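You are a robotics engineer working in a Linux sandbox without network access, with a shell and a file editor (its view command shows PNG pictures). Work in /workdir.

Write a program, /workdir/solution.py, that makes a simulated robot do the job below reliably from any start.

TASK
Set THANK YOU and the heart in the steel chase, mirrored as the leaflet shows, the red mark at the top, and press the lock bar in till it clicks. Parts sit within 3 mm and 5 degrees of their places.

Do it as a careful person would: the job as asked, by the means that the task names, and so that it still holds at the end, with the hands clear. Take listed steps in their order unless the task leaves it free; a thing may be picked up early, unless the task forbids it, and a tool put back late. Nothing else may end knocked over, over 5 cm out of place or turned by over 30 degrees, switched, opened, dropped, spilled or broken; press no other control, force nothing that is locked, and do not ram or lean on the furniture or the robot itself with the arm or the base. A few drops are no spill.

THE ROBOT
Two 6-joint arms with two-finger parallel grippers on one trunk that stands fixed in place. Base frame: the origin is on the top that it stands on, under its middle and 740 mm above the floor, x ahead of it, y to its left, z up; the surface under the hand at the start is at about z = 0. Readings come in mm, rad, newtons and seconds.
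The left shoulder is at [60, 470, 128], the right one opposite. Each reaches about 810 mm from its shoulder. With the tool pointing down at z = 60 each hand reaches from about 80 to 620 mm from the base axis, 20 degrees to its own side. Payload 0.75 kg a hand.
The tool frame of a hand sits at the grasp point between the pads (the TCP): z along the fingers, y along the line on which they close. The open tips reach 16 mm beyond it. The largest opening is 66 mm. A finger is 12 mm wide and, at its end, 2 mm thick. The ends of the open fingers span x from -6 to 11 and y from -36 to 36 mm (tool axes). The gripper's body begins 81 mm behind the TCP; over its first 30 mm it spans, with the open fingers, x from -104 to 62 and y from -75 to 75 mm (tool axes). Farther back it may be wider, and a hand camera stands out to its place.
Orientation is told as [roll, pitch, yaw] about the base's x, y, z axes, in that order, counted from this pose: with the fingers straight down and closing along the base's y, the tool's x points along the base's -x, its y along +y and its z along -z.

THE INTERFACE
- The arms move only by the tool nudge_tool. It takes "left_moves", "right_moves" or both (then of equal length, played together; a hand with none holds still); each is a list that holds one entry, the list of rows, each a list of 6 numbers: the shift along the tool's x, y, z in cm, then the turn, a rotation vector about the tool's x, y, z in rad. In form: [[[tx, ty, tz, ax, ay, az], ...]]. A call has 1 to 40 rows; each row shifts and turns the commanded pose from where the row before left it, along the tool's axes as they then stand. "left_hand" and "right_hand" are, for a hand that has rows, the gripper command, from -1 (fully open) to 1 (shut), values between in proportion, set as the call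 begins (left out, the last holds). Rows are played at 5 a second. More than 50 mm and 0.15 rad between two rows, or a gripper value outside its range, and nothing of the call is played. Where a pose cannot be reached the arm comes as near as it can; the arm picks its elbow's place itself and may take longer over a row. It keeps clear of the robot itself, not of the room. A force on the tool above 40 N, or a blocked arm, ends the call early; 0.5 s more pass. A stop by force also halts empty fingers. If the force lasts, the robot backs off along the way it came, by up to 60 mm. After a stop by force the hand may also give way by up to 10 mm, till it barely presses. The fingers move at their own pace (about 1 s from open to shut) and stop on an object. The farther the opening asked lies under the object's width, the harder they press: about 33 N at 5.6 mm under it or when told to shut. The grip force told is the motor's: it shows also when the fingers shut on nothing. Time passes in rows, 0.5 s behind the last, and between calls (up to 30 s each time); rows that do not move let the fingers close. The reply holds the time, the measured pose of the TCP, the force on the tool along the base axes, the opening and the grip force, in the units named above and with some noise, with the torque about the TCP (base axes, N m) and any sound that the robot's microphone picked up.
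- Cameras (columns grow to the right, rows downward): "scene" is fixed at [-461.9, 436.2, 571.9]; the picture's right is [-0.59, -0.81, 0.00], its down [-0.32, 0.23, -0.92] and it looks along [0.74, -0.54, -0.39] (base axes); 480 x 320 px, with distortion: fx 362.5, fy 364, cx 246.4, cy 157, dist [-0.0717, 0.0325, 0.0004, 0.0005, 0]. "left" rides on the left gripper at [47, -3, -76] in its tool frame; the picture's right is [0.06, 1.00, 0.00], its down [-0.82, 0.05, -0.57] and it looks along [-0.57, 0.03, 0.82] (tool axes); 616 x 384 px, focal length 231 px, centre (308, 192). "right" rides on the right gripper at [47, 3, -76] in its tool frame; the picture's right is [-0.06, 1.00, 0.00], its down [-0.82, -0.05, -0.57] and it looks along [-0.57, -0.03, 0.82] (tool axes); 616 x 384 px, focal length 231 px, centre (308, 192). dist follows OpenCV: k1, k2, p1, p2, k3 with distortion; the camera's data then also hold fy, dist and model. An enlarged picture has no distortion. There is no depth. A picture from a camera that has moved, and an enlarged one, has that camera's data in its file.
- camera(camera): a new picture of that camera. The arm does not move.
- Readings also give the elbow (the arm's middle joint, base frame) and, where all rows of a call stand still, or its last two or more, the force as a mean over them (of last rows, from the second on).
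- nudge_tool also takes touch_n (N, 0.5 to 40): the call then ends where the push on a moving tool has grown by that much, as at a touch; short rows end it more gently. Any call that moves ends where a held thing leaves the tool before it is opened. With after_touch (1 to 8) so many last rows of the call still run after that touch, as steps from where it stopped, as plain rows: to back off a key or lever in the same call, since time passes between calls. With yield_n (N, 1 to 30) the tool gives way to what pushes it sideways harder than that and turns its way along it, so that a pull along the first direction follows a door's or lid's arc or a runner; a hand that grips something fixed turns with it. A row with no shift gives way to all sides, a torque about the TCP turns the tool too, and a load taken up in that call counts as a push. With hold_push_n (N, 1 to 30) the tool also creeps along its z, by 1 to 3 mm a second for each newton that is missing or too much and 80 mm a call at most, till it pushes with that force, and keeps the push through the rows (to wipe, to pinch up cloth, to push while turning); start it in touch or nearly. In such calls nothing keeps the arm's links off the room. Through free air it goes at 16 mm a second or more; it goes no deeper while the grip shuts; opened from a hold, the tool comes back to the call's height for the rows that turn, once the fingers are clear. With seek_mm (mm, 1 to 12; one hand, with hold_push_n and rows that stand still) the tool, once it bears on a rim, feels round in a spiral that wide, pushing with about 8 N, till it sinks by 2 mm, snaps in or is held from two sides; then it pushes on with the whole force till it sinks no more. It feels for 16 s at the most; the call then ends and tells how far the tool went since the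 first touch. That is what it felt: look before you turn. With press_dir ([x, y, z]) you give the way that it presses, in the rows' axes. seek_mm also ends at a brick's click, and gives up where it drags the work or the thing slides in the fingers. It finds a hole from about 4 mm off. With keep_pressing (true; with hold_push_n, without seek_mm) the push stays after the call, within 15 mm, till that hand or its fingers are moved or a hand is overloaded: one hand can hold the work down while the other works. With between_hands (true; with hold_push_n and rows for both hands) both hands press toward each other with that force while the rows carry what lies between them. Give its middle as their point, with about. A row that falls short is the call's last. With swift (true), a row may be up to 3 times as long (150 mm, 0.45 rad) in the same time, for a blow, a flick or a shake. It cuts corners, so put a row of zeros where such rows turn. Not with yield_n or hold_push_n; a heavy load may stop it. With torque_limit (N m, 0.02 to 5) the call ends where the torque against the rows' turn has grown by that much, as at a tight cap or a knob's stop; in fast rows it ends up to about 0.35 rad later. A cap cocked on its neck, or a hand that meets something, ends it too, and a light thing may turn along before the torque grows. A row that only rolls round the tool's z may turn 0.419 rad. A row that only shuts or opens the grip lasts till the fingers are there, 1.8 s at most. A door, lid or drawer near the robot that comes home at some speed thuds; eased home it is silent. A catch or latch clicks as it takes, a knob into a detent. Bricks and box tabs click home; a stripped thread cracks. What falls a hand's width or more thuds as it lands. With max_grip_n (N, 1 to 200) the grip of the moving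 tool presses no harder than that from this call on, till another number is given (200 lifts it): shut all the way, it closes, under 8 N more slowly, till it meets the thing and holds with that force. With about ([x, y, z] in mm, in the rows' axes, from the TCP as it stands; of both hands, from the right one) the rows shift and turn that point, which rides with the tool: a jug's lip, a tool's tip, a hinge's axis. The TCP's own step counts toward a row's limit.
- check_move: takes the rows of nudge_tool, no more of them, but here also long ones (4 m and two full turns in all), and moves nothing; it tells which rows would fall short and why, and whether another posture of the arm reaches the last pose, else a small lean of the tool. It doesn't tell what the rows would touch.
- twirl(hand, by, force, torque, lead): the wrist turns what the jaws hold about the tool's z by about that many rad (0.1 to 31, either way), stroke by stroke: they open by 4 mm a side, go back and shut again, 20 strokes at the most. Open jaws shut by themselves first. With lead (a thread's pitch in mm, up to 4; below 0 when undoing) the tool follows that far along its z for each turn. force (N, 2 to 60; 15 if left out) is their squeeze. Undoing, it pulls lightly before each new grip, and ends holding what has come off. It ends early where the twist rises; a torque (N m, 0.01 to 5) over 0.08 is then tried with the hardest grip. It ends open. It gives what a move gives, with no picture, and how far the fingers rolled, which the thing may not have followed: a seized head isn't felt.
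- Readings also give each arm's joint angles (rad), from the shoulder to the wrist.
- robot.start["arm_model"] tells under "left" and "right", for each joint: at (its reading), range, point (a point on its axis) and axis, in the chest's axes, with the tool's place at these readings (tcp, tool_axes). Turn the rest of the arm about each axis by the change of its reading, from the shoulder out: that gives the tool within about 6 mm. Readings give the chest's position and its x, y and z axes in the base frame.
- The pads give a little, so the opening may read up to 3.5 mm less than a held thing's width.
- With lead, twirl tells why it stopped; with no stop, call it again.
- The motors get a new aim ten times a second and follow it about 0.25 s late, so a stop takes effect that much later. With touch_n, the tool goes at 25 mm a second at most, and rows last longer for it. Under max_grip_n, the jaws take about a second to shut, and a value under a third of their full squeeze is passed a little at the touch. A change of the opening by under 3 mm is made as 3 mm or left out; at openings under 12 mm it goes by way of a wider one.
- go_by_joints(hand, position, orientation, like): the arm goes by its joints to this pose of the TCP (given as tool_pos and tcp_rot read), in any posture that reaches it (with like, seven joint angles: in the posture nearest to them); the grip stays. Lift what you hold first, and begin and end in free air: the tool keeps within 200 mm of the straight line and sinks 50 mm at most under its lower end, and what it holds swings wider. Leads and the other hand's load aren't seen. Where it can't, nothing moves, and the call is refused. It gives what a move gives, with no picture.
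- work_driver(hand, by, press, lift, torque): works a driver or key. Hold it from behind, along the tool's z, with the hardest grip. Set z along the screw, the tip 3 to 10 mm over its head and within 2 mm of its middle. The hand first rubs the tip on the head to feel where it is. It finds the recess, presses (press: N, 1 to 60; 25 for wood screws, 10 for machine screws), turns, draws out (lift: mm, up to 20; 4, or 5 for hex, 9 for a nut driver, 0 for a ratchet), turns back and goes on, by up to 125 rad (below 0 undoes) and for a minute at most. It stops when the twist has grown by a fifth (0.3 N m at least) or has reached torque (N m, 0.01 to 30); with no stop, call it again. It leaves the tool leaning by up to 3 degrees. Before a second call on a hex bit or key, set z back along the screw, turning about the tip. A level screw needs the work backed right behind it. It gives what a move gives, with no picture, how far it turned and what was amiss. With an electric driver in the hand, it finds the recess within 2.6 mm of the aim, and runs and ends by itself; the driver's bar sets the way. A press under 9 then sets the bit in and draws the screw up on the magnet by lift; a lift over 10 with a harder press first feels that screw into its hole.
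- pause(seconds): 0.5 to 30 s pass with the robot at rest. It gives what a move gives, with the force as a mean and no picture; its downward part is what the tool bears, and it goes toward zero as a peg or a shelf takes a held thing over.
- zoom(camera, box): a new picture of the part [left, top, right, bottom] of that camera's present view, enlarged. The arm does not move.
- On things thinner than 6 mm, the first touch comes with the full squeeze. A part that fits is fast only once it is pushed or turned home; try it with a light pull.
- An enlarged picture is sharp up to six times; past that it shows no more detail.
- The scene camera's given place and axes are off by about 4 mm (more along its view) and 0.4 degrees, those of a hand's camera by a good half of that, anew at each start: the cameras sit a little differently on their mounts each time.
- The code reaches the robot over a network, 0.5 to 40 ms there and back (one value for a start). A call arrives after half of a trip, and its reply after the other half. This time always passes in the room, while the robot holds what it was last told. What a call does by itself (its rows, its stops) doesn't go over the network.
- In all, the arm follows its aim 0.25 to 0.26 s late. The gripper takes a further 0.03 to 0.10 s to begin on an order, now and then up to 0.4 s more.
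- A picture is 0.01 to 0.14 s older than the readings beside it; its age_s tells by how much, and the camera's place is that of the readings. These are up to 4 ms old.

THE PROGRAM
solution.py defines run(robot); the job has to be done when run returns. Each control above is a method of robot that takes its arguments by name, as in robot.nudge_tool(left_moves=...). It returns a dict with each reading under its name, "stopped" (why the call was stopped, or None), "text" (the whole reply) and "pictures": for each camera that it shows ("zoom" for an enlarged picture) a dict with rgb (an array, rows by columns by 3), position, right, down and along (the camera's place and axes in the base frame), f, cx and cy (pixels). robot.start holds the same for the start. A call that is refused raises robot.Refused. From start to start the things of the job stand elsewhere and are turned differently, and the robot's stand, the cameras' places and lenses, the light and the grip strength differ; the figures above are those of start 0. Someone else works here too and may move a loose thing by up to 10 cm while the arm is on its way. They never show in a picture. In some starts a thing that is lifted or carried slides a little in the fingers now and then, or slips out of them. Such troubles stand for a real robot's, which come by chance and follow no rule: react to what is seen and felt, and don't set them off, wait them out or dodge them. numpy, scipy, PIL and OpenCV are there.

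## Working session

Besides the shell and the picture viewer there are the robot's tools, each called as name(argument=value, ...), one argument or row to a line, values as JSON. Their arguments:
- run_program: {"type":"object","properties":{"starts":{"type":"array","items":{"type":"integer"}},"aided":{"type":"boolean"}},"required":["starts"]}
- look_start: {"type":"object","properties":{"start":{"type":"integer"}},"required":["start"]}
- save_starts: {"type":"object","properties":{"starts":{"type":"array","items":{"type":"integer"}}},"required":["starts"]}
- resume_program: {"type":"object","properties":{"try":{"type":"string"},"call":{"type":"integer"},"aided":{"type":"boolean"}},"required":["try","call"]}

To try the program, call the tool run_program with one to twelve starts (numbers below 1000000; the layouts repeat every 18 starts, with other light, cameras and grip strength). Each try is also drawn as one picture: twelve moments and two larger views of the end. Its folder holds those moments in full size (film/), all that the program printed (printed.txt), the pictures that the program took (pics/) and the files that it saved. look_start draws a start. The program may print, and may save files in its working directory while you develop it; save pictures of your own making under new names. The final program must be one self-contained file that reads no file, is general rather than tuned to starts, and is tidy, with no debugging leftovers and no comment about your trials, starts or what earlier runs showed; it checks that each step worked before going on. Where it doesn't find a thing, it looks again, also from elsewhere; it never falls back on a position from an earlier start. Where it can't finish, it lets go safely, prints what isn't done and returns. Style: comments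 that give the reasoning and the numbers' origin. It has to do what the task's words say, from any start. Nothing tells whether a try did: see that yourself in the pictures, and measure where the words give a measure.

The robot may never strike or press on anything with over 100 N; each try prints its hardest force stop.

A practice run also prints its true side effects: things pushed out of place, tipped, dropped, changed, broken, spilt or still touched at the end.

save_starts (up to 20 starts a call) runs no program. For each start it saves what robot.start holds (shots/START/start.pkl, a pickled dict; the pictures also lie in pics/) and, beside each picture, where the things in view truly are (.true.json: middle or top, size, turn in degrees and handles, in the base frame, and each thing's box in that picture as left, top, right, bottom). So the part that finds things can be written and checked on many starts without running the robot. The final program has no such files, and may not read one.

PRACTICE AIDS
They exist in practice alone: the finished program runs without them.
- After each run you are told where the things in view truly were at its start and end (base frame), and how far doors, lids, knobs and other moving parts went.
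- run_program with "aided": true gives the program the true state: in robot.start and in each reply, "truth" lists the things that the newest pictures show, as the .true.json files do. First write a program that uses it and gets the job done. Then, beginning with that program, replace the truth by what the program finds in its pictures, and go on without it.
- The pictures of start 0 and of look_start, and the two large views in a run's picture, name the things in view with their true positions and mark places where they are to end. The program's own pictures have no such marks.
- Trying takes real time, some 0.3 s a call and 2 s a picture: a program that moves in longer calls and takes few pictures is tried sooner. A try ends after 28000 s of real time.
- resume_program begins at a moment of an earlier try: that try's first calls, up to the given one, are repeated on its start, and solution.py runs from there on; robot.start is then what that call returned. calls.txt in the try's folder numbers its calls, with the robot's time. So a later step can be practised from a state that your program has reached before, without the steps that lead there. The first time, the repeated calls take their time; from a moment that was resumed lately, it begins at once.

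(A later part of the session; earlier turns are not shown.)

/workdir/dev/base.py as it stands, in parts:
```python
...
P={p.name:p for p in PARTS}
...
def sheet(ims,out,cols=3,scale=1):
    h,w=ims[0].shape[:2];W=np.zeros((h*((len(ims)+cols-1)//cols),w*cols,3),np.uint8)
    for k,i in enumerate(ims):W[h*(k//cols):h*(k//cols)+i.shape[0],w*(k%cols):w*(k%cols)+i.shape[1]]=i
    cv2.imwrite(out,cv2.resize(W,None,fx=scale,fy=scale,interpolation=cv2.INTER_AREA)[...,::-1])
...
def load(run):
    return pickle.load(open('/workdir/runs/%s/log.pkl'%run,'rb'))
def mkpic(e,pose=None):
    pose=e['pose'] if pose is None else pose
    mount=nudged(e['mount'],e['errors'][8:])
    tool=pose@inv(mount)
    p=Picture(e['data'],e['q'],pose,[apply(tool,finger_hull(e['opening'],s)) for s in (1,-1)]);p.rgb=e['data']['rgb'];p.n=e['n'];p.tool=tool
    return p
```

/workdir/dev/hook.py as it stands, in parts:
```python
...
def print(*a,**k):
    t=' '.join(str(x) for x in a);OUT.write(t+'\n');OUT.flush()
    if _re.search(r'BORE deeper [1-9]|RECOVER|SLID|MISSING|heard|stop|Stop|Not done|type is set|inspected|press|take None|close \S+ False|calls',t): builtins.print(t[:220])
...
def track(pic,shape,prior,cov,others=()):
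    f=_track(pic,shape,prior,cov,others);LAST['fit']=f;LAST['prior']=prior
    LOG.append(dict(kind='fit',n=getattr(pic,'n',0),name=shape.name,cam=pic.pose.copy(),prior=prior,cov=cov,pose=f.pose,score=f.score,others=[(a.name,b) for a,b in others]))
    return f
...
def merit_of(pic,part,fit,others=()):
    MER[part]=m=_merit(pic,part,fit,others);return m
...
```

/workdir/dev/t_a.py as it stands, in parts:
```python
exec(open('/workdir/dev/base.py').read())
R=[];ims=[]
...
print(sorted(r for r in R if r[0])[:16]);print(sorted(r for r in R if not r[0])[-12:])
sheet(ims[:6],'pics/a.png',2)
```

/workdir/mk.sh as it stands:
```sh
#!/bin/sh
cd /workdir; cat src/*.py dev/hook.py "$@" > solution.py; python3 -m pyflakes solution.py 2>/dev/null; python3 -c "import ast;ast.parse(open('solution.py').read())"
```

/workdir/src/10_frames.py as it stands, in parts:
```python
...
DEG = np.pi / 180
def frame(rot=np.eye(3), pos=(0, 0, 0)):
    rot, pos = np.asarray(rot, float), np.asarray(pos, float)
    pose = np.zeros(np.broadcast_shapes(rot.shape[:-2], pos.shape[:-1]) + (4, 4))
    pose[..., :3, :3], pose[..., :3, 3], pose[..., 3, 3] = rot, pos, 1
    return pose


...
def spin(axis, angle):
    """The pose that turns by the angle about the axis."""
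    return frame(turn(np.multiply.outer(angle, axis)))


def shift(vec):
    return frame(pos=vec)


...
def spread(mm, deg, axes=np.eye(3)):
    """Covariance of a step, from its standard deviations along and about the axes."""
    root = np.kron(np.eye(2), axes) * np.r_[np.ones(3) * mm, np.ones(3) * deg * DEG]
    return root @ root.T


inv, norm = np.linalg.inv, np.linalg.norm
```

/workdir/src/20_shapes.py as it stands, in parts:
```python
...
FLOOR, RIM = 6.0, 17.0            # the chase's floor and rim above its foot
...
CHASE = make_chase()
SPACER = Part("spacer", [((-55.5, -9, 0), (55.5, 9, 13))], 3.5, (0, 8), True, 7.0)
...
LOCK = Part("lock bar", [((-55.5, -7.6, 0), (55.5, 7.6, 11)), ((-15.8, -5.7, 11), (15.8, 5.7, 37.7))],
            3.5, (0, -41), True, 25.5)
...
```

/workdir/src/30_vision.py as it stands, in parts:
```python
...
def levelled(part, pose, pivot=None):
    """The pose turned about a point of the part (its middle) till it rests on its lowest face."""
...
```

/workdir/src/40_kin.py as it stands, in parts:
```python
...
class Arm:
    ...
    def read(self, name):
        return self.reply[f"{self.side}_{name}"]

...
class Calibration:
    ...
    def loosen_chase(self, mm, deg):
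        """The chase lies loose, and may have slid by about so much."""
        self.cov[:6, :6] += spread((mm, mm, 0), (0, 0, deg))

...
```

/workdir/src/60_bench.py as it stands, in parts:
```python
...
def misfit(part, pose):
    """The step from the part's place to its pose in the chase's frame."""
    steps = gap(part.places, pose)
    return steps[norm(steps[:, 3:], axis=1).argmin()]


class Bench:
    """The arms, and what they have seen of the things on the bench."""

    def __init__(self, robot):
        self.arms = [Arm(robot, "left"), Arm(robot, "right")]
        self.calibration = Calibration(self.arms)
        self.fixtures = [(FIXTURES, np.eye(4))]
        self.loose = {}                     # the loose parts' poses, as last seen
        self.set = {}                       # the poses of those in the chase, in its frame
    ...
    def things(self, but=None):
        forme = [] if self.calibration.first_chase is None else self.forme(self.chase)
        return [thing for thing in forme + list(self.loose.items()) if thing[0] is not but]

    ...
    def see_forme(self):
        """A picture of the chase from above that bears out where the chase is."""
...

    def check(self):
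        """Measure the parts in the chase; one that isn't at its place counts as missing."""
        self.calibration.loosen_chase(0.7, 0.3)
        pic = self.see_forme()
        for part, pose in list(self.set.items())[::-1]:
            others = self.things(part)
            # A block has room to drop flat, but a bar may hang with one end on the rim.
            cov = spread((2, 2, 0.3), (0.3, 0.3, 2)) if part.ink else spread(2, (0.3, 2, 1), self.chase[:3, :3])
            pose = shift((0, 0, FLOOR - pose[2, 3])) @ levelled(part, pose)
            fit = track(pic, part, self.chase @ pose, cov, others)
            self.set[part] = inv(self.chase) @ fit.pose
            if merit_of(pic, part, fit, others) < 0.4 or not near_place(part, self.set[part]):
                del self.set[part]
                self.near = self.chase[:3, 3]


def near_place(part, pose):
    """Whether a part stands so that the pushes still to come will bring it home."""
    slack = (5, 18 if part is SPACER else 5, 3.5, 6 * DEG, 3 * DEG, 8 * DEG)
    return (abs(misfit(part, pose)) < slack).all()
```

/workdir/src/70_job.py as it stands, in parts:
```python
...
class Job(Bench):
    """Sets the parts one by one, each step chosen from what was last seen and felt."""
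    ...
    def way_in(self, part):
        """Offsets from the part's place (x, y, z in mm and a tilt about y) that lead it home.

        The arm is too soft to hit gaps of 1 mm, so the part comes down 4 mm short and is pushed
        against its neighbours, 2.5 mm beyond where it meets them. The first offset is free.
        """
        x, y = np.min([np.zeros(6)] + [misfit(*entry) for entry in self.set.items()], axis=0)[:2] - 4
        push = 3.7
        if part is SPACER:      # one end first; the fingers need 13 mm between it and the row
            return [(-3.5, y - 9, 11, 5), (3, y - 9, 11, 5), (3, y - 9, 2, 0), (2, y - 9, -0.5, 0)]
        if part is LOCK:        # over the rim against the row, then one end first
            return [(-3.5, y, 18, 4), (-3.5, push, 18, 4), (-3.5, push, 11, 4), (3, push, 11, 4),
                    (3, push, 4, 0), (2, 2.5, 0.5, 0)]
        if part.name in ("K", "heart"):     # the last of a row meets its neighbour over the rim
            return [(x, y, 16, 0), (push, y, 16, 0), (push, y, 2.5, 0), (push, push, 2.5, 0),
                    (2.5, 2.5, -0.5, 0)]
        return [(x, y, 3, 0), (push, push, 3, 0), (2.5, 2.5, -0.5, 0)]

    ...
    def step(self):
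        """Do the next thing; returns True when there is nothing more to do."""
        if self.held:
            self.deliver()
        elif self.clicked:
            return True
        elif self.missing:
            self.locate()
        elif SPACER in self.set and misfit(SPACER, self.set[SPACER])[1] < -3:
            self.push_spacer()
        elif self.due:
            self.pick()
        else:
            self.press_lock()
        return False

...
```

run_program(
  starts=[18,28,29,31,32,34,35],
  aided=true,
)

```text
start 18: the program ran to its end; ended at 914 s after 384 calls; force stops 0; side effects: none; picture: runs/018_start18/film.png
truly, at the start (base frame, mm): letter h block middle [325.0, -214.0, 21.0], turned 38.0 degrees; letter a block middle [320.0, -376.0, 21.0], turned -26.0 degrees; letter n block middle [489.0, 164.0, 21.0], turned -165.0 degrees; letter k block middle [277.0, -178.0, 21.0], turned -9.0 degrees; letter o block middle [269.0, 127.0, 21.0], turned 78.0 degrees; heart block middle [118.0, 35.0, 12.0], turned 108.0 degrees; spacer bar middle [449.0, 52.0, 16.0], turned -45.0 degrees; lock bar middle [422.0, -225.0, 16.0], turned 16.0 degrees; steel chase middle [285.0, 0.0, 18.0], turned -90.0 degrees; wood type board middle [360.0, 0.0, 5.0], turned -90.0 degrees; wood type leaflet middle [637.0, 0.0, 133.0], turned -90.0 degrees
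truly, at the end (base frame, mm): letter t block middle [319.0, -47.0, 27.0], turned -90.0 degrees; letter h block middle [319.0, -27.0, 27.0], turned -90.0 degrees; letter a block middle [319.0, -3.0, 27.0], turned -90.0 degrees; letter n block middle [319.0, 21.0, 27.0], turned 90.0 degrees; letter k block middle [319.0, 43.0, 27.0], turned -90.0 degrees; letter y block middle [269.0, -45.0, 27.0], turned -90.0 degrees; letter o block middle [269.0, -21.0, 27.0], turned -90.0 degrees; letter u block middle [269.0, 1.0, 27.0], turned -90.0 degrees; heart block middle [269.0, 33.0, 27.0], turned -90.0 degrees; spacer bar middle [294.0, 0.0, 22.0], turned -90.0 degrees; lock bar middle [244.0, -1.0, 34.0], turned 90.0 degrees; squishy toy middle [300.0, -741.0, 186.0]; coin dish middle [450.0, -760.0, 167.0], turned 0.0 degrees
#185 BORE deeper 5.9 left -1.2 [0.9, 4.2, 3.2]
   [323 nudge_tool] ['stopped in row 31 (right hand): the held thing left the tool; the commanded pose is now the measured one']
#327 check 10 heart 0.91 [-0.  -0.8 -0.2] MISSING ['lock bar']
#327 RECOVER None
#369 BORE deeper 4.2 left 1.0 [-0.6, 4.9, 7.0]
#371 BORE deeper 4.1 left 2.4 [1.4, 7.7, 13.5]
   [380 nudge_tool] ['heard: snap']
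#380 press {'hold_push_n': 12} [236.5   2.   70.3] [-0.2, -2.3, 13.7] None True
The type is set and the lock bar has clicked.
{'calls': 384, 'pics': 84}

start 28: the program ran to its end; ended at 789 s after 340 calls; force stops 0; side effects: none; picture: runs/018_start28/film.png
truly, at the start (base frame, mm): letter t block middle [294.0, 238.0, 21.0], turned -119.0 degrees; letter h block middle [462.0, 14.0, 21.0], turned -31.0 degrees; letter a block middle [259.0, -215.0, 21.0], turned 37.0 degrees; letter n block middle [426.0, 111.0, 21.0], turned 67.0 degrees; letter k block middle [164.0, -45.0, 16.0], turned 119.0 degrees; letter y block middle [319.0, 297.0, 21.0], turned -144.0 degrees; letter o block middle [270.0, 176.0, 21.0], turned 10.0 degrees; letter u block middle [322.0, -285.0, 21.0], turned -46.0 degrees; heart block middle [175.0, -153.0, 20.0], turned 157.0 degrees; spacer bar middle [436.0, 217.0, 16.0], turned 167.0 degrees; lock bar middle [445.0, -206.0, 16.0], turned -177.0 degrees; steel chase middle [285.0, 0.0, 18.0], turned -90.0 degrees; wood type board middle [360.0, 0.0, 5.0], turned -90.0 degrees; wood type leaflet middle [637.0, 0.0, 133.0], turned -90.0 degrees
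truly, at the end (base frame, mm): letter t block middle [319.0, -47.0, 27.0], turned -90.0 degrees; letter h block middle [319.0, -27.0, 27.0], turned -90.0 degrees; letter a block middle [319.0, -3.0, 27.0], turned -90.0 degrees; letter n block middle [319.0, 21.0, 27.0], turned -90.0 degrees; letter k block middle [319.0, 43.0, 27.0], turned -90.0 degrees; letter y block middle [269.0, -45.0, 27.0], turned -90.0 degrees; letter o block middle [269.0, -21.0, 27.0], turned 90.0 degrees; letter u block middle [269.0, 1.0, 27.0], turned -90.0 degrees; heart block middle [269.0, 33.0, 27.0], turned -90.0 degrees; spacer bar middle [294.0, -1.0, 22.0], turned 90.0 degrees; lock bar middle [244.0, -1.0, 34.0], turned 90.0 degrees; squishy toy middle [300.0, -741.0, 186.0]; coin dish middle [450.0, -760.0, 167.0], turned 0.0 degrees; steel chase middle [286.0, -1.0, 18.0], turned -90.0 degrees
#327 BORE deeper 4.6 left -0.1 [-2.1, -1.1, 4.9]
   [336 nudge_tool] ['heard: snap']
#336 press {'hold_push_n': 12} [240.2   0.3  70.3] [0.0, 0.1, 13.6] None True
The type is set and the lock bar has clicked.
{'calls': 340, 'pics': 77}

start 29: the program ran to its end; ended at 882 s after 379 calls; force stops 0; side effects: none; picture: runs/018_start29/film.png
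truly, at the start (base frame, mm): letter t block middle [196.0, 279.0, 21.0], turned 165.0 degrees; letter h block middle [448.0, -32.0, 21.0], turned 160.0 degrees; letter a block middle [95.0, 27.0, 12.0], turned 90.0 degrees; letter n block middle [429.0, 137.0, 21.0], turned -96.0 degrees; letter k block middle [186.0, -43.0, 21.0], turned -14.0 degrees; letter y block middle [143.0, 180.0, 12.0], turned 129.0 degrees; letter o block middle [285.0, 168.0, 21.0], turned 94.0 degrees; letter u block middle [195.0, -309.0, 21.0], turned -151.0 degrees; heart block middle [260.0, -235.0, 21.0], turned 157.0 degrees; spacer bar middle [372.0, 210.0, 16.0], turned 149.0 degrees; lock bar middle [478.0, -134.0, 16.0], turned -105.0 degrees; wood type board middle [360.0, 50.0, 5.0], turned -90.0 degrees; steel chase middle [285.0, 50.0, 18.0], turned -90.0 degrees; wood type leaflet middle [637.0, 50.0, 133.0], turned -90.0 degrees
truly, at the end (base frame, mm): letter t block middle [320.0, 2.0, 27.0], turned -90.0 degrees; letter h block middle [320.0, 23.0, 27.0], turned -90.0 degrees; letter a block middle [320.0, 46.0, 27.0], turned -90.0 degrees; letter n block middle [320.0, 71.0, 27.0], turned 90.0 degrees; letter k block middle [320.0, 93.0, 27.0], turned -90.0 degrees; letter y block middle [270.0, 5.0, 27.0], turned -90.0 degrees; letter o block middle [270.0, 29.0, 27.0], turned 90.0 degrees; letter u block middle [270.0, 51.0, 27.0], turned -90.0 degrees; heart block middle [270.0, 83.0, 27.0], turned -90.0 degrees; spacer bar middle [295.0, 48.0, 22.0], turned 90.0 degrees; lock bar middle [244.0, 49.0, 34.0], turned -90.0 degrees; squishy toy middle [300.0, -691.0, 186.0]; coin dish middle [450.0, -710.0, 167.0], turned 0.0 degrees; steel chase middle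 [286.0, 49.0, 18.0], turned -90.0 degrees; wood type board middle [360.0, 50.0, 5.0], turned -90.0 degrees
#79 close H False False TRUE [455.0, 58.0, 21.0] y158 t0
#373 press {'hold_push_n': 12} [248.8  46.9  71.2] [-0.2, 0.9, 16.0] None False
#374 press {'hold_push_n': 20} [248.9  46.4  71.2] [-1.8, 4.2, 23.1] None False
   [375 nudge_tool] ['heard: snap']
#375 press {'hold_push_n': 30} [248.8  46.4  70.4] [-3.0, 8.0, 32.4] None True
The type is set and the lock bar has clicked.
{'calls': 379, 'pics': 85}

start 31: the program ran to its end; ended at 817 s after 348 calls; force stops 1, the hardest at 44 N; side effects: none; picture: runs/018_start31/film.png
truly, at the start (base frame, mm): letter t block middle [196.0, 168.0, 21.0], turned -77.0 degrees; letter h block middle [451.0, -182.0, 21.0], turned 162.0 degrees; letter a block middle [147.0, -64.0, 12.0], turned -151.0 degrees; letter n block middle [435.0, -42.0, 21.0], turned 164.0 degrees; letter y block middle [281.0, 168.0, 21.0], turned 101.0 degrees; letter o block middle [115.0, 65.0, 12.0], turned -174.0 degrees; spacer bar middle [471.0, 26.0, 16.0], turned -17.0 degrees; lock bar middle [322.0, -124.0, 16.0], turned -14.0 degrees; steel chase middle [285.0, 0.0, 18.0], turned -90.0 degrees; wood type board middle [360.0, 0.0, 5.0], turned -90.0 degrees; wood type leaflet middle [637.0, 0.0, 133.0], turned -90.0 degrees; squishy toy middle [300.0, -741.0, 186.0]; coin dish middle [450.0, -760.0, 167.0], turned 0.0 degrees
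truly, at the end (base frame, mm): letter t block middle [319.0, -46.0, 27.0], turned -90.0 degrees; letter h block middle [319.0, -26.0, 27.0], turned -90.0 degrees; letter a block middle [319.0, -2.0, 27.0], turned -90.0 degrees; letter n block middle [320.0, 22.0, 27.0], turned -90.0 degrees; letter k block middle [320.0, 44.0, 27.0], turned -90.0 degrees; letter y block middle [269.0, -43.0, 27.0], turned -90.0 degrees; letter o block middle [269.0, -19.0, 27.0], turned -90.0 degrees; letter u block middle [269.0, 3.0, 27.0], turned -90.0 degrees; heart block middle [270.0, 35.0, 27.0], turned -90.0 degrees; spacer bar middle [294.0, 0.0, 22.0], turned -90.0 degrees; lock bar middle [244.0, 0.0, 34.0], turned -90.0 degrees; squishy toy middle [300.0, -741.0, 186.0]; coin dish middle [450.0, -760.0, 167.0], turned 0.0 degrees; steel chase middle [286.0, 0.0, 18.0], turned -90.0 degrees
#324 BORE deeper 4.3 left 0.1 [-4.3, -4.3, 5.2]
#332 press {'hold_push_n': 12} [243.5  -8.9  76.3] [-1.2, -1.2, 11.7] None False
#333 press {'hold_push_n': 20} [244.   -7.1  76.2] [-0.5, -3.4, 20.9] None False
#334 press {'hold_push_n': 30} [244.6  -5.2  76.2] [-2.3, -4.3, 32.8] None False
   [335 nudge_tool] ['stops so far: 1, the hardest at 44 N', 'stopped in row 7 (right hand): the force on the tool passed its limit at 44 N (the readings are from after the stop); the commanded pose is now the measured o
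#335 press {'depth': 20} [244.7  -4.1  76.3] [1.3, 1.6, 2.9] stopped in row 7 (right hand): the force on the tool passed its limit at 44 N (the readings are from after the stop); the commanded pose is now the measured on
   [336 go_by_joints] ['stops so far: 1, the hardest at 44 N']
   [337 nudge_tool] ['stops so far: 1, the hardest at 44 N']
   [339 nudge_tool] ['stops so far: 1, the hardest at 44 N']
   [340 nudge_tool] ['stops so far: 1, the hardest at 44 N']
   [341 nudge_tool] ['stops so far: 1, the hardest at 44 N']
   [342 nudge_tool] ['stops so far: 1, the hardest at 44 N']
#342 press {'hold_push_n': 12} [243.6  -6.7  75.8] [0.0, 1.7, 15.3] None False
   [343 nudge_tool] ['stops so far: 1, the hardest at 44 N']
#343 press {'hold_push_n': 20} [243.6  -6.3  75.9] [-0.5, -2.5, 22.7] None False
   [344 nudge_tool] ['heard: snap', 'stops so far: 1, the hardest at 44 N']
#344 press {'hold_push_n': 30} [243.9  -2.9  69.9] [-2.0, -5.0, 32.1] None True
   [345 go_by_joints] ['stops so far: 1, the hardest at 44 N']
   [346 nudge_tool] ['stops so far: 1, the hardest at 44 N']
   [348 nudge_tool] ['stops so far: 1, the hardest at 44 N']
The type is set and the lock bar has clicked.
{'calls': 348, 'pics': 73}

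start 32: the program ran to its end; ended at 806 s after 350 calls; force stops 0; side effects: none; picture: runs/018_start32/film.png
truly, at the start (base frame, mm): letter t block middle [127.0, -1.0, 12.0], turned 147.0 degrees; letter h block middle [463.0, -211.0, 21.0], turned 104.0 degrees; letter a block middle [234.0, -180.0, 21.0], turned -78.0 degrees; letter n block middle [459.0, 151.0, 21.0], turned 135.0 degrees; letter k block middle [181.0, 76.0, 21.0], turned 5.0 degrees; letter y block middle [189.0, 262.0, 21.0], turned 20.0 degrees; letter o block middle [164.0, -63.0, 17.0], turned 48.0 degrees; heart block middle [283.0, -261.0, 21.0], turned 6.0 degrees; spacer bar middle [376.0, 89.0, 16.0], turned 136.0 degrees; lock bar middle [401.0, -134.0, 16.0], turned -50.0 degrees; steel chase middle [285.0, -50.0, 18.0], turned -90.0 degrees; wood type board middle [360.0, -50.0, 5.0], turned -90.0 degrees; wood type leaflet middle [637.0, -50.0, 133.0], turned -90.0 degrees; squishy toy middle [300.0, -791.0, 186.0]
truly, at the end (base frame, mm): letter t block middle [319.0, -97.0, 27.0], turned -90.0 degrees; letter h block middle [319.0, -77.0, 27.0], turned -90.0 degrees; letter a block middle [319.0, -53.0, 27.0], turned -90.0 degrees; letter n block middle [319.0, -29.0, 27.0], turned 90.0 degrees; letter k block middle [319.0, -7.0, 27.0], turned -90.0 degrees; letter y block middle [269.0, -95.0, 27.0], turned -90.0 degrees; letter o block middle [269.0, -71.0, 27.0], turned -90.0 degrees; letter u block middle [269.0, -49.0, 27.0], turned -90.0 degrees; heart block middle [269.0, -17.0, 27.0], turned -90.0 degrees; spacer bar middle [294.0, -51.0, 22.0], turned 90.0 degrees; lock bar middle [244.0, -51.0, 34.0], turned 90.0 degrees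; squishy toy middle [300.0, -791.0, 186.0]; steel chase middle [285.0, -51.0, 18.0], turned -90.0 degrees; wood type board middle [360.0, -50.0, 5.0], turned -90.0 degrees; coin dish middle [450.0, -810.0, 167.0], turned 0.0 degrees
   [345 nudge_tool] ['heard: snap']
#345 press {'hold_push_n': 12} [245.9 -50.9  69.9] [0.7, -0.3, 15.0] None True
The type is set and the lock bar has clicked.
{'calls': 349, 'pics': 77}

start 34: the program ran to its end; ended at 794 s after 349 calls; force stops 0; side effects: none; picture: runs/018_start34/film.png
truly, at the start (base frame, mm): letter h block middle [445.0, -193.0, 21.0], turned 112.0 degrees; letter a block middle [173.0, -34.0, 19.0], turned -132.0 degrees; letter n block middle [492.0, -7.0, 21.0], turned -21.0 degrees; letter k block middle [190.0, 76.0, 21.0], turned 31.0 degrees; letter y block middle [186.0, 163.0, 21.0], turned 94.0 degrees; letter o block middle [295.0, 298.0, 21.0], turned 108.0 degrees; letter u block middle [187.0, -365.0, 21.0], turned 54.0 degrees; heart block middle [171.0, -113.0, 19.0], turned -140.0 degrees; spacer bar middle [435.0, 95.0, 16.0], turned 124.0 degrees; lock bar middle [430.0, -151.0, 16.0], turned -178.0 degrees; steel chase middle [285.0, 0.0, 18.0], turned -90.0 degrees; wood type board middle [360.0, 0.0, 5.0], turned -90.0 degrees; wood type leaflet middle [637.0, 0.0, 133.0], turned -90.0 degrees
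truly, at the end (base frame, mm): letter t block middle [319.0, -47.0, 27.0], turned -90.0 degrees; letter h block middle [319.0, -26.0, 27.0], turned -90.0 degrees; letter a block middle [320.0, -3.0, 27.0], turned -90.0 degrees; letter n block middle [320.0, 21.0, 27.0], turned -90.0 degrees; letter k block middle [320.0, 43.0, 27.0], turned -90.0 degrees; letter y block middle [269.0, -44.0, 27.0], turned -90.0 degrees; letter o block middle [269.0, -20.0, 27.0], turned 90.0 degrees; letter u block middle [269.0, 2.0, 27.0], turned -90.0 degrees; heart block middle [269.0, 33.0, 27.0], turned -90.0 degrees; spacer bar middle [294.0, 0.0, 22.0], turned 90.0 degrees; lock bar middle [244.0, 0.0, 34.0], turned 90.0 degrees; squishy toy middle [300.0, -741.0, 186.0]; coin dish middle [450.0, -760.0, 167.0], turned 0.0 degrees
#343 press {'hold_push_n': 12} [238.8  -0.1  72.1] [-1.2, -1.2, 14.7] None False
#344 press {'hold_push_n': 20} [238.9   0.2  72.1] [-1.2, -3.6, 22.5] None False
   [345 nudge_tool] ['heard: snap']
#345 press {'hold_push_n': 30} [238.9   0.3  71.1] [-3.5, -8.3, 31.9] None True
The type is set and the lock bar has clicked.
{'calls': 349, 'pics': 75}

start 35: the program ran to its end; ended at 882 s after 375 calls; force stops 0; side effects: none; picture: runs/018_start35/film.png
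truly, at the start (base frame, mm): letter t block middle [302.0, 277.0, 21.0], turned 113.0 degrees; letter h block middle [396.0, -84.0, 21.0], turned 34.0 degrees; letter a block middle [182.0, -15.0, 21.0], turned -102.0 degrees; letter n block middle [400.0, 79.0, 21.0], turned -14.0 degrees; letter k block middle [233.0, -354.0, 21.0], turned -97.0 degrees; letter y block middle [168.0, 252.0, 17.0], turned -91.0 degrees; letter o block middle [240.0, 311.0, 21.0], turned -94.0 degrees; letter u block middle [243.0, -130.0, 21.0], turned -137.0 degrees; heart block middle [232.0, -287.0, 21.0], turned 178.0 degrees; spacer bar middle [350.0, 165.0, 16.0], turned 93.0 degrees; lock bar middle [483.0, -202.0, 16.0], turned -93.0 degrees; steel chase middle [285.0, 0.0, 18.0], turned -90.0 degrees; wood type board middle [360.0, 0.0, 5.0], turned -90.0 degrees; wood type leaflet middle [637.0, 0.0, 133.0], turned -90.0 degrees
truly, at the end (base frame, mm): letter t block middle [319.0, -47.0, 27.0], turned -90.0 degrees; letter h block middle [319.0, -27.0, 27.0], turned -90.0 degrees; letter a block middle [319.0, -3.0, 27.0], turned -90.0 degrees; letter n block middle [319.0, 21.0, 27.0], turned 90.0 degrees; letter k block middle [319.0, 43.0, 27.0], turned -90.0 degrees; letter y block middle [269.0, -45.0, 27.0], turned -90.0 degrees; letter o block middle [269.0, -21.0, 27.0], turned 90.0 degrees; letter u block middle [269.0, 1.0, 27.0], turned -90.0 degrees; heart block middle [269.0, 32.0, 27.0], turned -90.0 degrees; spacer bar middle [294.0, -2.0, 22.0], turned 90.0 degrees; lock bar middle [244.0, -1.0, 34.0], turned -90.0 degrees; squishy toy middle [300.0, -741.0, 186.0]; coin dish middle [450.0, -760.0, 167.0], turned 0.0 degrees; steel chase middle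 [285.0, -1.0, 18.0], turned -90.0 degrees
#191 take None 31.9 last fit 0.27 [-0.2 -0.3  0.2  0.1 -0.  -2.5]
#193 close spacer False False TRUE [411.0, 113.0, 16.0] y94 t0
#369 press {'hold_push_n': 12} [238.3   0.2  70.6] [-1.4, 3.7, 13.3] None False
#370 press {'hold_push_n': 20} [238.5  -0.3  70.5] [-1.7, 3.9, 21.8] None False
   [371 nudge_tool] ['heard: snap']
#371 press {'hold_push_n': 30} [238.2  -0.9  69.4] [-4.9, 12.1, 29.7] None True
The type is set and the lock bar has clicked.
{'calls': 375, 'pics': 85}
```

```bash
cd /workdir && awk '/^ *#3[0-4][0-9]/' runs/018_start31/trace.txt | cut -c1-330 | grep -v "^ *\[" | sed -n 1,60p; python3 - <<'E'
exec(open('/workdir/dev/base.py').read())
L=load('018_start31')
ims=[]
for e in L:
    if e['kind']=='pic' and e['n']>=315:
        p=mkpic(e);im=p.rgb.copy();cv2.putText(im,str(e['n']),(5,375),0,0.7,(255,255,255),2);ims.append(im)
        t=e['truth'];print(e['n'],{k:(v['centre'],v['yaw'],v['tilt']) for k,v in t.items() if k in('lock bar','steel chase')})
sheet(ims[-4:],'pics/a.png',2)
E
```

```text
#302 held 0.67/630 tip [-0.  -0.  25.9] lean 66.2 cl [1.0, -0.0, -0.0] moved [ 0.4 -0.3  0.2  0.8  1.3  0.4] 
#303 release lock bar miss [ 0.2 -1.2 -0.7 -0.3 -0.3  0.3] F [0.3, -0.1, 2.4]
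#305 plan lock bar 0.0 right final tip [ 0.   0.  25.5] lean 0.0 cl [-0.0, -1.0, -0.0]
#307 close lock bar True [ 361.9 -138.4   26. ] y60.4 t0.6 TRUE [361.0, -133.0, 28.0] y-119 t0
#314 take ('lock bar', 'tip [-0.  -0.7 24.1] lean 0.2 cl [0.0, 1.0, 0.0]') 11.2 last fit 0.83 [ 0.4  0.4  0.   0.3 -0.6  0.2]
    #315 r aim [241.9  -0.6  89.9] miss [ 0.1 -1.8 -2.2 -0.3  0.2  0. ] F [-2.2 -4.6 -1.2] w 11.2
#316 held 0.74/476 tip [-0.4 -0.1 25.1] lean 1.1 cl [-0.01, 1.0, -0.01] moved [ 0.2  0.7 -1.   0.6  0.9 -0.4] 
 #316 cal right chase True 0.65/246 innov [ 0.5  0.2 -0.5 -0.   0.1  0. ] chase [287.7  -5.2   8.3] y-90.3 t0.0
    #317 r aim [241.4  -0.7  84.8] miss [-0.  -0.8 -1.3 -0.1  0.2  0.1] F [-0.1  1.3  1.2] w 11.2
    #318 r aim [241.4  -0.7  84.8] miss [ 0.1 -0.7 -1.3 -0.1  0.1  0.1] F [-0.6 -4.2 -2.9] w 11.2
    #319 r aim [241.4  -0.7  73.5] miss [ 0.3  0.4 -0.1 -0.1  0.   0.1] F [-0.1  0.3  0.6] w 11.2
    #320 r aim [250.4  -0.7  73.5] miss [-2.7  0.  -1.3 -0.1  0.4 -0. ] F [-4.4 -7.1 -1. ] w 11.2
    #321 r aim [250.4  -0.7  66.5] miss [-3.   0.3  1.1  0.3  0.3 -0. ] F [-2.3  0.4  3.3] w 11.2
    #322 r aim [250.3  -7.2  66.5] miss [-2.9  2.3 -0.   0.2  0.1 -0.1] F [ 1.8 11.5 -0.1] w 11.2
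    #323 r aim [250.4  -4.3  59.4] miss [-2.9  0.2  4.3  0.5  0.2  0. ] F [-4.2 -7.4  3. ] w 11.2
    #324 r aim [250.4  -4.3  55.1] miss [-3.1  1.9  4.3  0.8 -0.   0.1] F [-4.3 -4.3  5.2] w 11.2
#324 BORE deeper 4.3 left 0.1 [-4.3, -4.3, 5.2]
    #325 r aim [249.2  -3.3  55.9] miss [-1.7  1.1  3.7  0.2  0.1 -0.1] F [-1.9 -4.8  5.1] w 11.2
#325 BORE deeper 0.0 left 3.7 [-1.9, -4.8, 5.1]
#325 release lock bar miss [-1.7  1.1  3.7  0.2  0.1 -0.1] F [-1.9, -4.8, 5.1]
    #326 r aim [249.2  -3.3  55.9] miss [-1.5  0.8  1.1  0.   0.1 -0.1] F [-2.8 -6.7 -0.1] w 18.2
    #327 r aim [249.2  -3.3  85.9] miss [-1.3 -0.6 -2.1 -0.3  0.2 -0.1] F [ 1.   0.5 -3.3] w 18.2
    #328 r aim [257.6  -4.6 163. ] miss [-0.7 -0.2 -0.9 -0.   0.3 -0.2] F [ 1.6  2.1 -3.3] w 65.9
#329 check 11 T 0.94 [ 1.1  1.  -0.4] | H 0.95 [0.9 0.9 0. ] | A 0.93 [0.8 0.9 0.2] | N 0.93 [ 0.9  1.  -0. ] | K 0.98 [0.4 1.  0.1] | spacer 0.99 [ 0.4  1.  -0.1  0.1 -0.2 -0. ] | Y 1.01 [ 1.   0.7 -0.1] | O 0.87 [0.9 0.8 0.2] | U 0.86 [ 0.6  0.8 -1.2] | heart 0.90 [0.3 0.8 0.1] | lock bar 0.69 [ 3.4 -0.5  0.8  0.1 -1.2 -0.4] 
#332 press {'hold_push_n': 12} [243.5  -8.9  76.3] [-1.2, -1.2, 11.7] None False
#333 press {'hold_push_n': 20} [244.   -7.1  76.2] [-0.5, -3.4, 20.9] None False
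#334 press {'hold_push_n': 30} [244.6  -5.2  76.2] [-2.3, -4.3, 32.8] None False
#335 press {'depth': 20} [244.7  -4.1  76.3] [1.3, 1.6, 2.9] stopped in row 7 (right hand): the force on the tool passed its limit at 44 N (the readings are from after the stop); the commanded pose is now the measured one False
#338 check 11 T 0.98 [ 1.   0.8 -0.2] | H 0.98 [ 0.9  0.9 -0.3] | A 0.94 [0.7 0.9 0.4] | N 0.94 [ 0.8  0.8 -0.2] | K 0.96 [0.3 0.9 0.2] | spacer 0.99 [ 0.3  0.9 -0.1  0.1  0.3  0. ] | Y 1.03 [ 0.9  0.7 -0.2] | O 0.91 [0.8 0.7 0.9] | U 0.89 [ 0.5  0.8 -0.5] | heart 0.92 [0.2 0.7 0.1] | lock bar 0.81 [ 3.1 -0.5  0.5  0.1 -2.8 -0.1
#342 press {'hold_push_n': 12} [243.6  -6.7  75.8] [0.0, 1.7, 15.3] None False
#343 press {'hold_push_n': 20} [243.6  -6.3  75.9] [-0.5, -2.5, 22.7] None False
#344 press {'hold_push_n': 30} [243.9  -2.9  69.9] [-2.0, -5.0, 32.1] None True
#347 check 11 T 0.96 [ 1.   0.6 -0.1] | H 0.95 [ 0.9  0.6 -0.1] | A 0.94 [0.7 0.6 0.5] | N 0.93 [ 0.7  0.6 -0.1] | K 0.95 [0.3 0.6 0.1] | spacer 0.96 [ 0.2  0.5 -0.3  0.   0.   0.1] | Y 1.12 [ 0.8  0.4 -0.2] | O 1.01 [ 0.4  0.4 -0.2] | U 0.88 [-0.2  0.6 -0.4] | heart 0.90 [-1.   0.4  0. ] | lock bar 0.94 [ 0.2 -1.2 -0.  -0.1  0.
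316 {'lock bar': ([239.0, -1.0, 67.0], -90.0, 3), 'steel chase': ([285.0, -1.0, 18.0], -90.0, 0)}
329 {'lock bar': ([245.0, -3.0, 39.0], -90.0, 6), 'steel chase': ([285.0, -1.0, 18.0], -90.0, 0)}
338 {'lock bar': ([245.0, -2.0, 39.0], -90.0, 6), 'steel chase': ([286.0, 0.0, 18.0], -90.0, 0)}
347 {'lock bar': ([244.0, 0.0, 34.0], -90.0, 0), 'steel chase': ([286.0, 0.0, 18.0], -90.0, 0)}
```

View /workdir/pics/a.png

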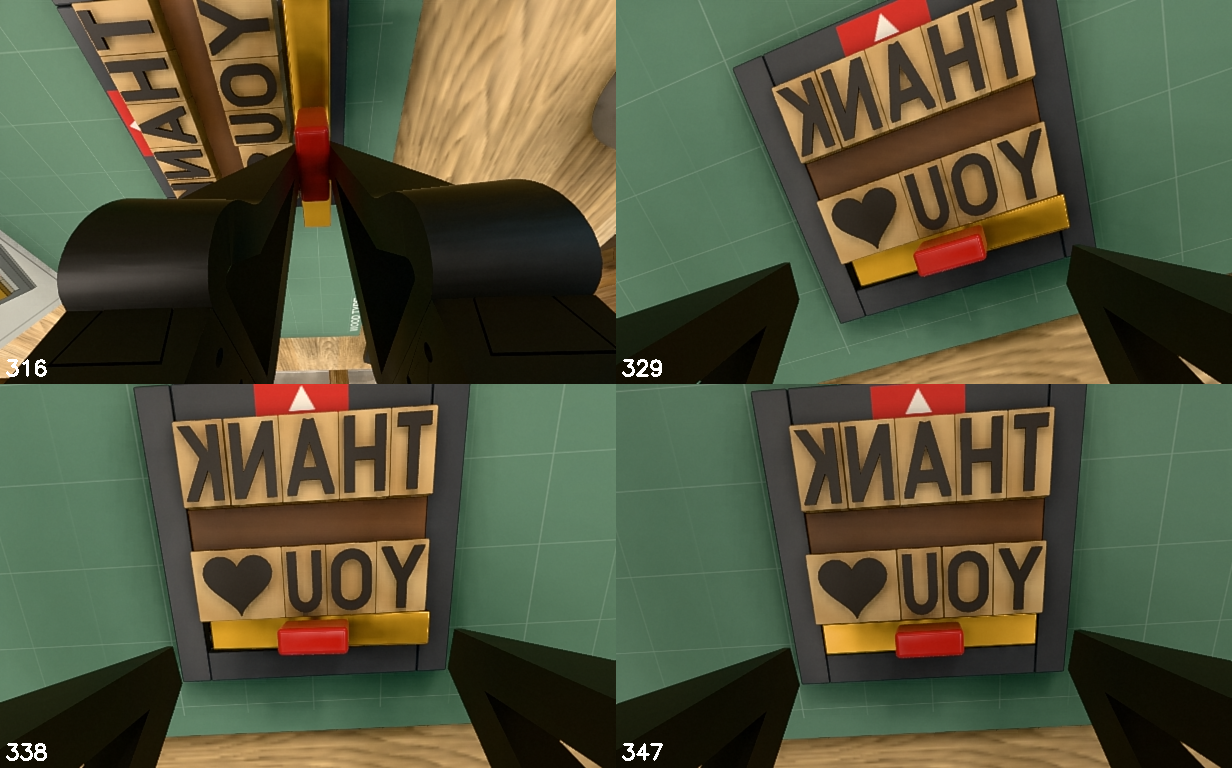

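```bash
cd /workdir && cat > dev/t_hang.py <<'E'
exec(open('/workdir/dev/base.py').read())
U6=np.array([1,1,1,57.3,57.3,57.3])
for run in sys.argv[1:]:
    L=load(run);pics={e['n']:e for e in L if e['kind']=='pic'}
    for part in (SPACER,LOCK):
        F=[f for f in L if f['kind']=='fit' and f['name']==part.name and any(o[0]=='chase' for o in f['others']) and abs(f['cov'][3,3]-f['cov'][4,4])>1e-5 and abs(f['cov'][0,0]-4)<1e-6]
        for f in (F[:2] if part is SPACER else F):
            e=pics[f['n']];p=mkpic(e,f['cam']);others=[(CHASE if a=='chase' else P[a],b) for a,b in f['others']]
            chase=[b for a,b in others if a is CHASE][0]
            pose=inv(chase)@f['prior']
            out=[]
            for side in (0,1,-1):
                h=shift((side*2,pose[1,3],FLOOR+5.5*abs(side)))@spin(Y,-side*5.7*DEG)@frame(pose[:3,:3])
                fit=track(p,part,chase@h,spread((1,2,0.5),(0.3,0.5,1),chase[:3,:3]),others)
                out.append('%.2f %s'%(fit.score,(misfit(part,inv(chase)@fit.pose)*U6)[[0,2,4]].round(1)))
            t=e['truth'].get('lock bar' if part is LOCK else 'spacer bar')
            print(run[4:],f['n'],part.name[:4],'%.2f'%f['score'],'|',' | '.join(out),'| T',t['centre'][2],t['tilt'])
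E
python3 dev/t_hang.py 018_start31 018_start18 018_start28 018_start29 018_start32 018_start34 018_start35 015_start19 015_start23 015_start24
```

```text
start31 191 spac 1.00 | 1.00 [ 0.3 -0.1 -0. ] | 0.72 [ 1.3  5.5 -5.7] | 0.73 [-0.7  5.5  5.7] | T 22.0 0
start31 199 spac 0.82 | 0.85 [ 0.1 -0.2  0. ] | 0.80 [ 0.3  5.7 -5.7] | 0.77 [-1.2  5.6  5.7] | T 22.0 0
start31 329 lock 0.58 | 0.54 [ 0.1 -0.   0. ] | 0.82 [ 4.3  5.7 -5.4] | 0.49 [-2.6  5.4  5.5] | T 39.0 6
start31 338 lock 0.68 | 0.52 [-0.1  0.   0. ] | 0.87 [ 4.   5.6 -5.4] | 0.55 [-2.7  5.4  5.3] | T 39.0 6
start31 347 lock 0.78 | 0.79 [ 0.2 -0.   0.1] | 0.58 [ 2.9  5.4 -5.5] | 0.61 [-2.9  5.5  5.4] | T 34.0 0
start18 218 spac 1.00 | 1.00 [ 0.4 -0.4  0. ] | 0.51 [ 1.5  5.5 -5.7] | 0.65 [-0.8  5.5  5.7] | T 22.0 0
start18 226 spac 0.87 | 0.74 [ 0.3 -0.3 -0.1] | 0.93 [ 0.4  5.3 -5.7] | 0.76 [-0.9  5.5  5.6] | T 22.0 0
start18 375 lock 0.88 | 0.88 [0.  0.5 0.1] | 0.51 [ 2.9  5.4 -5.5] | 0.50 [-1.5  5.4  5.5] | T 35.0 0
start18 383 lock 0.89 | 0.88 [-0.  -0.1  0. ] | 0.51 [ 2.8  5.4 -5.6] | 0.49 [-2.7  5.5  5.6] | T 34.0 0
start28 194 spac 0.87 | 0.86 [ 0.4 -0.1  0. ] | 0.49 [ 1.4  5.5 -5.7] | 0.59 [-0.7  5.5  5.7] | T 22.0 0
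start28 201 spac 0.90 | 0.89 [0.5 0.1 0. ] | 0.83 [ 0.4  5.6 -5.6] | 0.80 [-0.5  5.5  5.6] | T 22.0 0
start28 331 lock 0.81 | 0.75 [ 0.3  0.2 -0.3] | 0.51 [ 3.   5.4 -5.6] | 0.53 [-2.9  5.4  5.5] | T 35.0 0
start28 339 lock 0.78 | 0.78 [ 0.1  0.3 -0.2] | 0.54 [ 2.9  5.5 -5.5] | 0.66 [-3.1  5.5  5.4] | T 34.0 0
start29 222 spac 1.00 | 1.00 [ 0.4 -0.  -0. ] | 0.50 [ 1.4  5.5 -5.7] | 0.61 [-0.6  5.5  5.7] | T 22.0 0
start29 228 spac 0.97 | 0.97 [ 0.4  0.1 -0. ] | 0.79 [ 1.4  5.5 -5.7] | 0.75 [-0.6  5.6  5.6] | T 22.0 0
start29 369 lock 0.91 | 0.90 [ 0.   0.4 -0. ] | 0.50 [ 2.6  5.4 -5.4] | 0.58 [-3.1  5.4  5.5] | T 35.0 0
start29 378 lock 0.82 | 0.81 [ 0.1  0.  -0. ] | 0.55 [ 3.   5.5 -5.4] | 0.46 [-2.9  5.4  5.4] | T 34.0 0
start32 194 spac 1.00 | 1.00 [-0.  -0.3  0. ] | 0.69 [ 1.1  5.4 -5.7] | 0.67 [-1.2  5.5  5.7] | T 22.0 0
start32 204 spac 0.72 | 0.71 [-0.3  0.   0. ] | 0.83 [ 0.8  5.6 -5.6] | 0.85 [-1.4  5.6  5.6] | T 22.0 0
start32 341 lock 0.83 | 0.80 [ 0.1  0.3 -0.1] | 0.49 [ 3.3  5.5 -5.6] | 0.49 [-2.7  5.5  5.3] | T 35.0 0
start32 348 lock 0.88 | 0.85 [-0.  -0.1 -0.1] | 0.48 [ 2.4  5.5 -5.7] | 0.53 [-3.1  5.5  5.4] | T 34.0 0
start34 197 spac 1.00 | 1.00 [ 0.4 -0.2 -0. ] | 0.56 [ 1.5  5.5 -5.7] | 0.64 [-0.7  5.5  5.7] | T 22.0 0
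start34 208 spac 0.88 | 0.88 [ 0.4 -0.2 -0. ] | 0.80 [ 1.5  5.5 -5.7] | 0.80 [-0.8  5.6  5.7] | T 22.0 0
start34 338 lock 0.86 | 0.83 [-0.1  0.1 -0.1] | 0.56 [ 3.4  5.2 -5.3] | 0.47 [-3.   5.5  5.4] | T 35.0 0
start34 348 lock 0.84 | 0.82 [ 0.1 -0.1  0.1] | 0.65 [ 3.1  5.5 -5.4] | 0.57 [-2.6  5.4  5.3] | T 34.0 0
start35 222 spac 1.00 | 1.00 [ 0.4 -0.3 -0. ] | 0.54 [ 1.5  5.5 -5.7] | 0.80 [-0.5  5.1  5.9] | T 22.0 0
start35 228 spac 0.78 | 0.78 [ 0.3 -0.2  0. ] | 0.82 [ 1.4  5.5 -5.7] | 0.77 [-0.9  5.7  5.6] | T 22.0 0
start35 366 lock 0.88 | 0.80 [ 0.4 -0.  -0.2] | 0.64 [ 1.3  5.6 -5.4] | 0.48 [-2.2  5.4  5.5] | T 35.0 0
start35 374 lock 0.85 | 0.84 [ 0.2  0.1 -0.1] | 0.63 [ 3.2  5.5 -5.5] | 0.60 [-2.5  5.4  5.2] | T 34.0 0
start19 214 spac 1.00 | 1.00 [ 0.  -0.1 -0. ] | 0.69 [ 1.1  5.4 -5.7] | 0.77 [-1.   5.4  5.7] | T 22.0 0
start19 222 spac 0.75 | 0.68 [ 0.2 -0.1  0. ] | 0.82 [ 1.3  5.6 -5.6] | 0.76 [-0.9  5.5  5.6] | T 22.0 0
start19 350 lock 0.91 | 0.84 [ 0.3  0.1 -0.1] | 0.52 [ 2.4  5.4 -5.8] | 0.48 [-1.6  5.4  5.8] | T 35.0 0
start19 359 lock 0.89 | 0.90 [ 0.1  0.2 -0.3] | 0.57 [ 2.9  5.4 -5.6] | 0.46 [-3.6  5.4  5.4] | T 34.0 0
start23 233 spac 1.00 | 1.00 [ 0.2 -0.3 -0. ] | 0.60 [ 1.3  5.5 -5.7] | 0.68 [-0.1  5.2  5.8] | T 22.0 0
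start23 241 spac 0.77 | 0.78 [ 0.1 -0.1 -0. ] | 0.83 [ 1.2  5.6 -5.7] | 0.72 [-1.   5.5  5.6] | T 22.0 0
start23 419 lock 0.84 | 0.86 [-0.1  0.4  0.1] | 0.53 [ 2.4  5.4 -5.3] | 0.46 [-1.6  5.4  5.5] | T 35.0 0
start23 425 lock 0.88 | 0.87 [ 0.1 -0.3  0.1] | 0.50 [ 2.   5.4 -5.6] | 0.53 [-2.8  5.4  5.5] | T 34.0 0
start24 197 spac 1.00 | 1.00 [ 0.3 -0.1 -0. ] | 0.51 [ 1.3  5.5 -5.7] | 0.63 [-0.7  5.5  5.7] | T 22.0 0
start24 203 spac 0.86 | 0.87 [0.4 0.  0. ] | 0.80 [ 1.5  5.5 -5.7] | 0.78 [-0.6  5.6  5.6] | T 22.0 0
start24 334 lock 0.85 | 0.84 [-0.1  0.1 -0.1] | 0.59 [ 2.6  5.4 -5.4] | 0.58 [-2.4  5.4  5.3] | T 35.0 0
start24 342 lock 0.84 | 0.84 [ 0.2 -0.  -0.1] | 0.49 [ 2.8  5.5 -5.5] | 0.52 [-2.6  5.5  5.2] | T 34.0 0
```

```bash
cd /workdir && python3 - <<'E'
s=open('src/60_bench.py').read()
a=s.index("    def check(self):")
s=s[:a]+'''    def check(self):
        """Measure the parts in the chase; one that isn't at its place is loose or missing again."""
        self.calibration.loosen_chase(0.7, 0.3)
        pic = self.see_forme()
        for part, pose in list(self.set.items())[::-1]:
            others = self.things(part)
            flat = shift((0, 0, FLOOR - pose[2, 3])) @ levelled(part, pose)
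            fit = track(pic, part, self.chase @ flat, spread((2, 2, 0.3), (0.3, 0.3, 2)), others)
            # A block has room to drop flat, but a new bar may hang with one end on the 11 mm rim.
            if part is LOCK or (part is SPACER and stands_free(pose)):
                for end in (1, -1):
                    hanging = shift((2 * end, flat[1, 3], FLOOR + 5.5)) @ spin(Y, -5.7 * end * DEG)
                    other = track(pic, part, self.chase @ hanging @ frame(flat[:3, :3]),
                                  spread((1, 2, 0.5), (0.3, 0.5, 1), self.chase[:3, :3]), others)
                    fit = other if other.score > fit.score + 0.1 else fit
            self.set[part] = inv(self.chase) @ fit.pose
            merit = merit_of(pic, part, fit, others)
            if merit < 0.4 or not near_place(part, self.set[part]):
                del self.set[part]
                self.near = self.chase[:3, 3]
                if merit > 0.65:
                    self.loose[part] = fit.pose
'''
s=s.replace('''class Bench:''','''def near_place(part, pose):
    """Whether a part stands so that the pushes still to come will bring it home."""
    slack = (5 if part.ink else 2, 18 if part is SPACER else 5, 3.5, 6 * DEG, 3 * DEG, 8 * DEG)
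    return (abs(misfit(part, pose)) < slack).all()


def stands_free(pose):
    """Whether the spacer at this pose has yet to be pushed up to the first row."""
    return misfit(SPACER, pose)[1] < -3


class Bench:''')
open('src/60_bench.py','w').write(s)
s=open('src/70_job.py').read()
s=s.replace("elif SPACER in self.set and misfit(SPACER, self.set[SPACER])[1] < -3:","elif SPACER in self.set and stands_free(self.set[SPACER]):")
s=s.replace('''        if part is SPACER:      # one end first; the fingers need 13 mm between it and the row
            return [(-3.5, y - 9, 11, 5), (3, y - 9, 11, 5), (3, y - 9, 2, 0), (2, y - 9, -0.5, 0)]
        if part is LOCK:        # over the rim against the row, then one end first
            return [(-3.5, y, 18, 4), (-3.5, push, 18, 4), (-3.5, push, 11, 4), (3, push, 11, 4),
                    (3, push, 4, 0), (2, 2.5, 0.5, 0)]
''','''        # A bar goes in one end first, and stays tilted till that end is well under the rim.
        if part is SPACER:      # the fingers need 13 mm between it and the row
            return [(-3.5, y - 9, 10, 5), (3, y - 9, 10, 5), (3, y - 9, 4, 3), (2, y - 9, -0.5, 0)]
        if part is LOCK:        # it first meets the row over the rim
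            return [(-3.5, y, 18, 4), (-3.5, push, 18, 4), (-3.5, push, 9.5, 5), (3, push, 9.5, 5),
                    (3, push, 5, 3), (2, 2.5, 0.5, 0)]
''')
open('src/70_job.py','w').write(s)
E
cat > dev/fault1.py <<'E'

# fault injection: first tries go wrong on purpose
_wi=Job.way_in;SEEN={}
def way_in(s,part):
    w=_wi(s,part)
    k=SEEN.get(part.name,0)
    if part.name=='K' and s.jams==0 and not k:
        SEEN['K']=0;print('   FAULT stop K onto N');return [(x+10,y,z,t) for x,y,z,t in w]
    if part.name=='O' and s.jams<2 and not SEEN.get('Odone'):
        if s.jams==1: SEEN['Olast']=1
        print('   FAULT stop O onto Y');return [(x+12,y,z,t) for x,y,z,t in w]
    if part is SPACER and not SEEN.get('sp'):
        print('   FAULT stop spacer hangs');return [(4,w[0][1],8,-5.7),(4,w[0][1],6,-5.7)]
    if part is LOCK and not SEEN.get('lo'):
        print('   FAULT stop lock hangs');return [(-4,w[0][1],20,5.7),(-4,3,20,5.7),(-4,2,6,5.7)]
    return w
Job.way_in=way_in
_ck=Bench.check
def check(s):
    if SPACER in s.set: SEEN['sp']=1
    if LOCK in s.set: SEEN['lo']=1
    if s.jams and s.held and s.held.name=='K': SEEN['K']=1
    if s.jams>1 and s.held and s.held.name=='O': SEEN['Odone']=1
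    _ck(s)
Bench.check=check
E
./mk.sh dev/fault1.py
```

```text
(no output)
```

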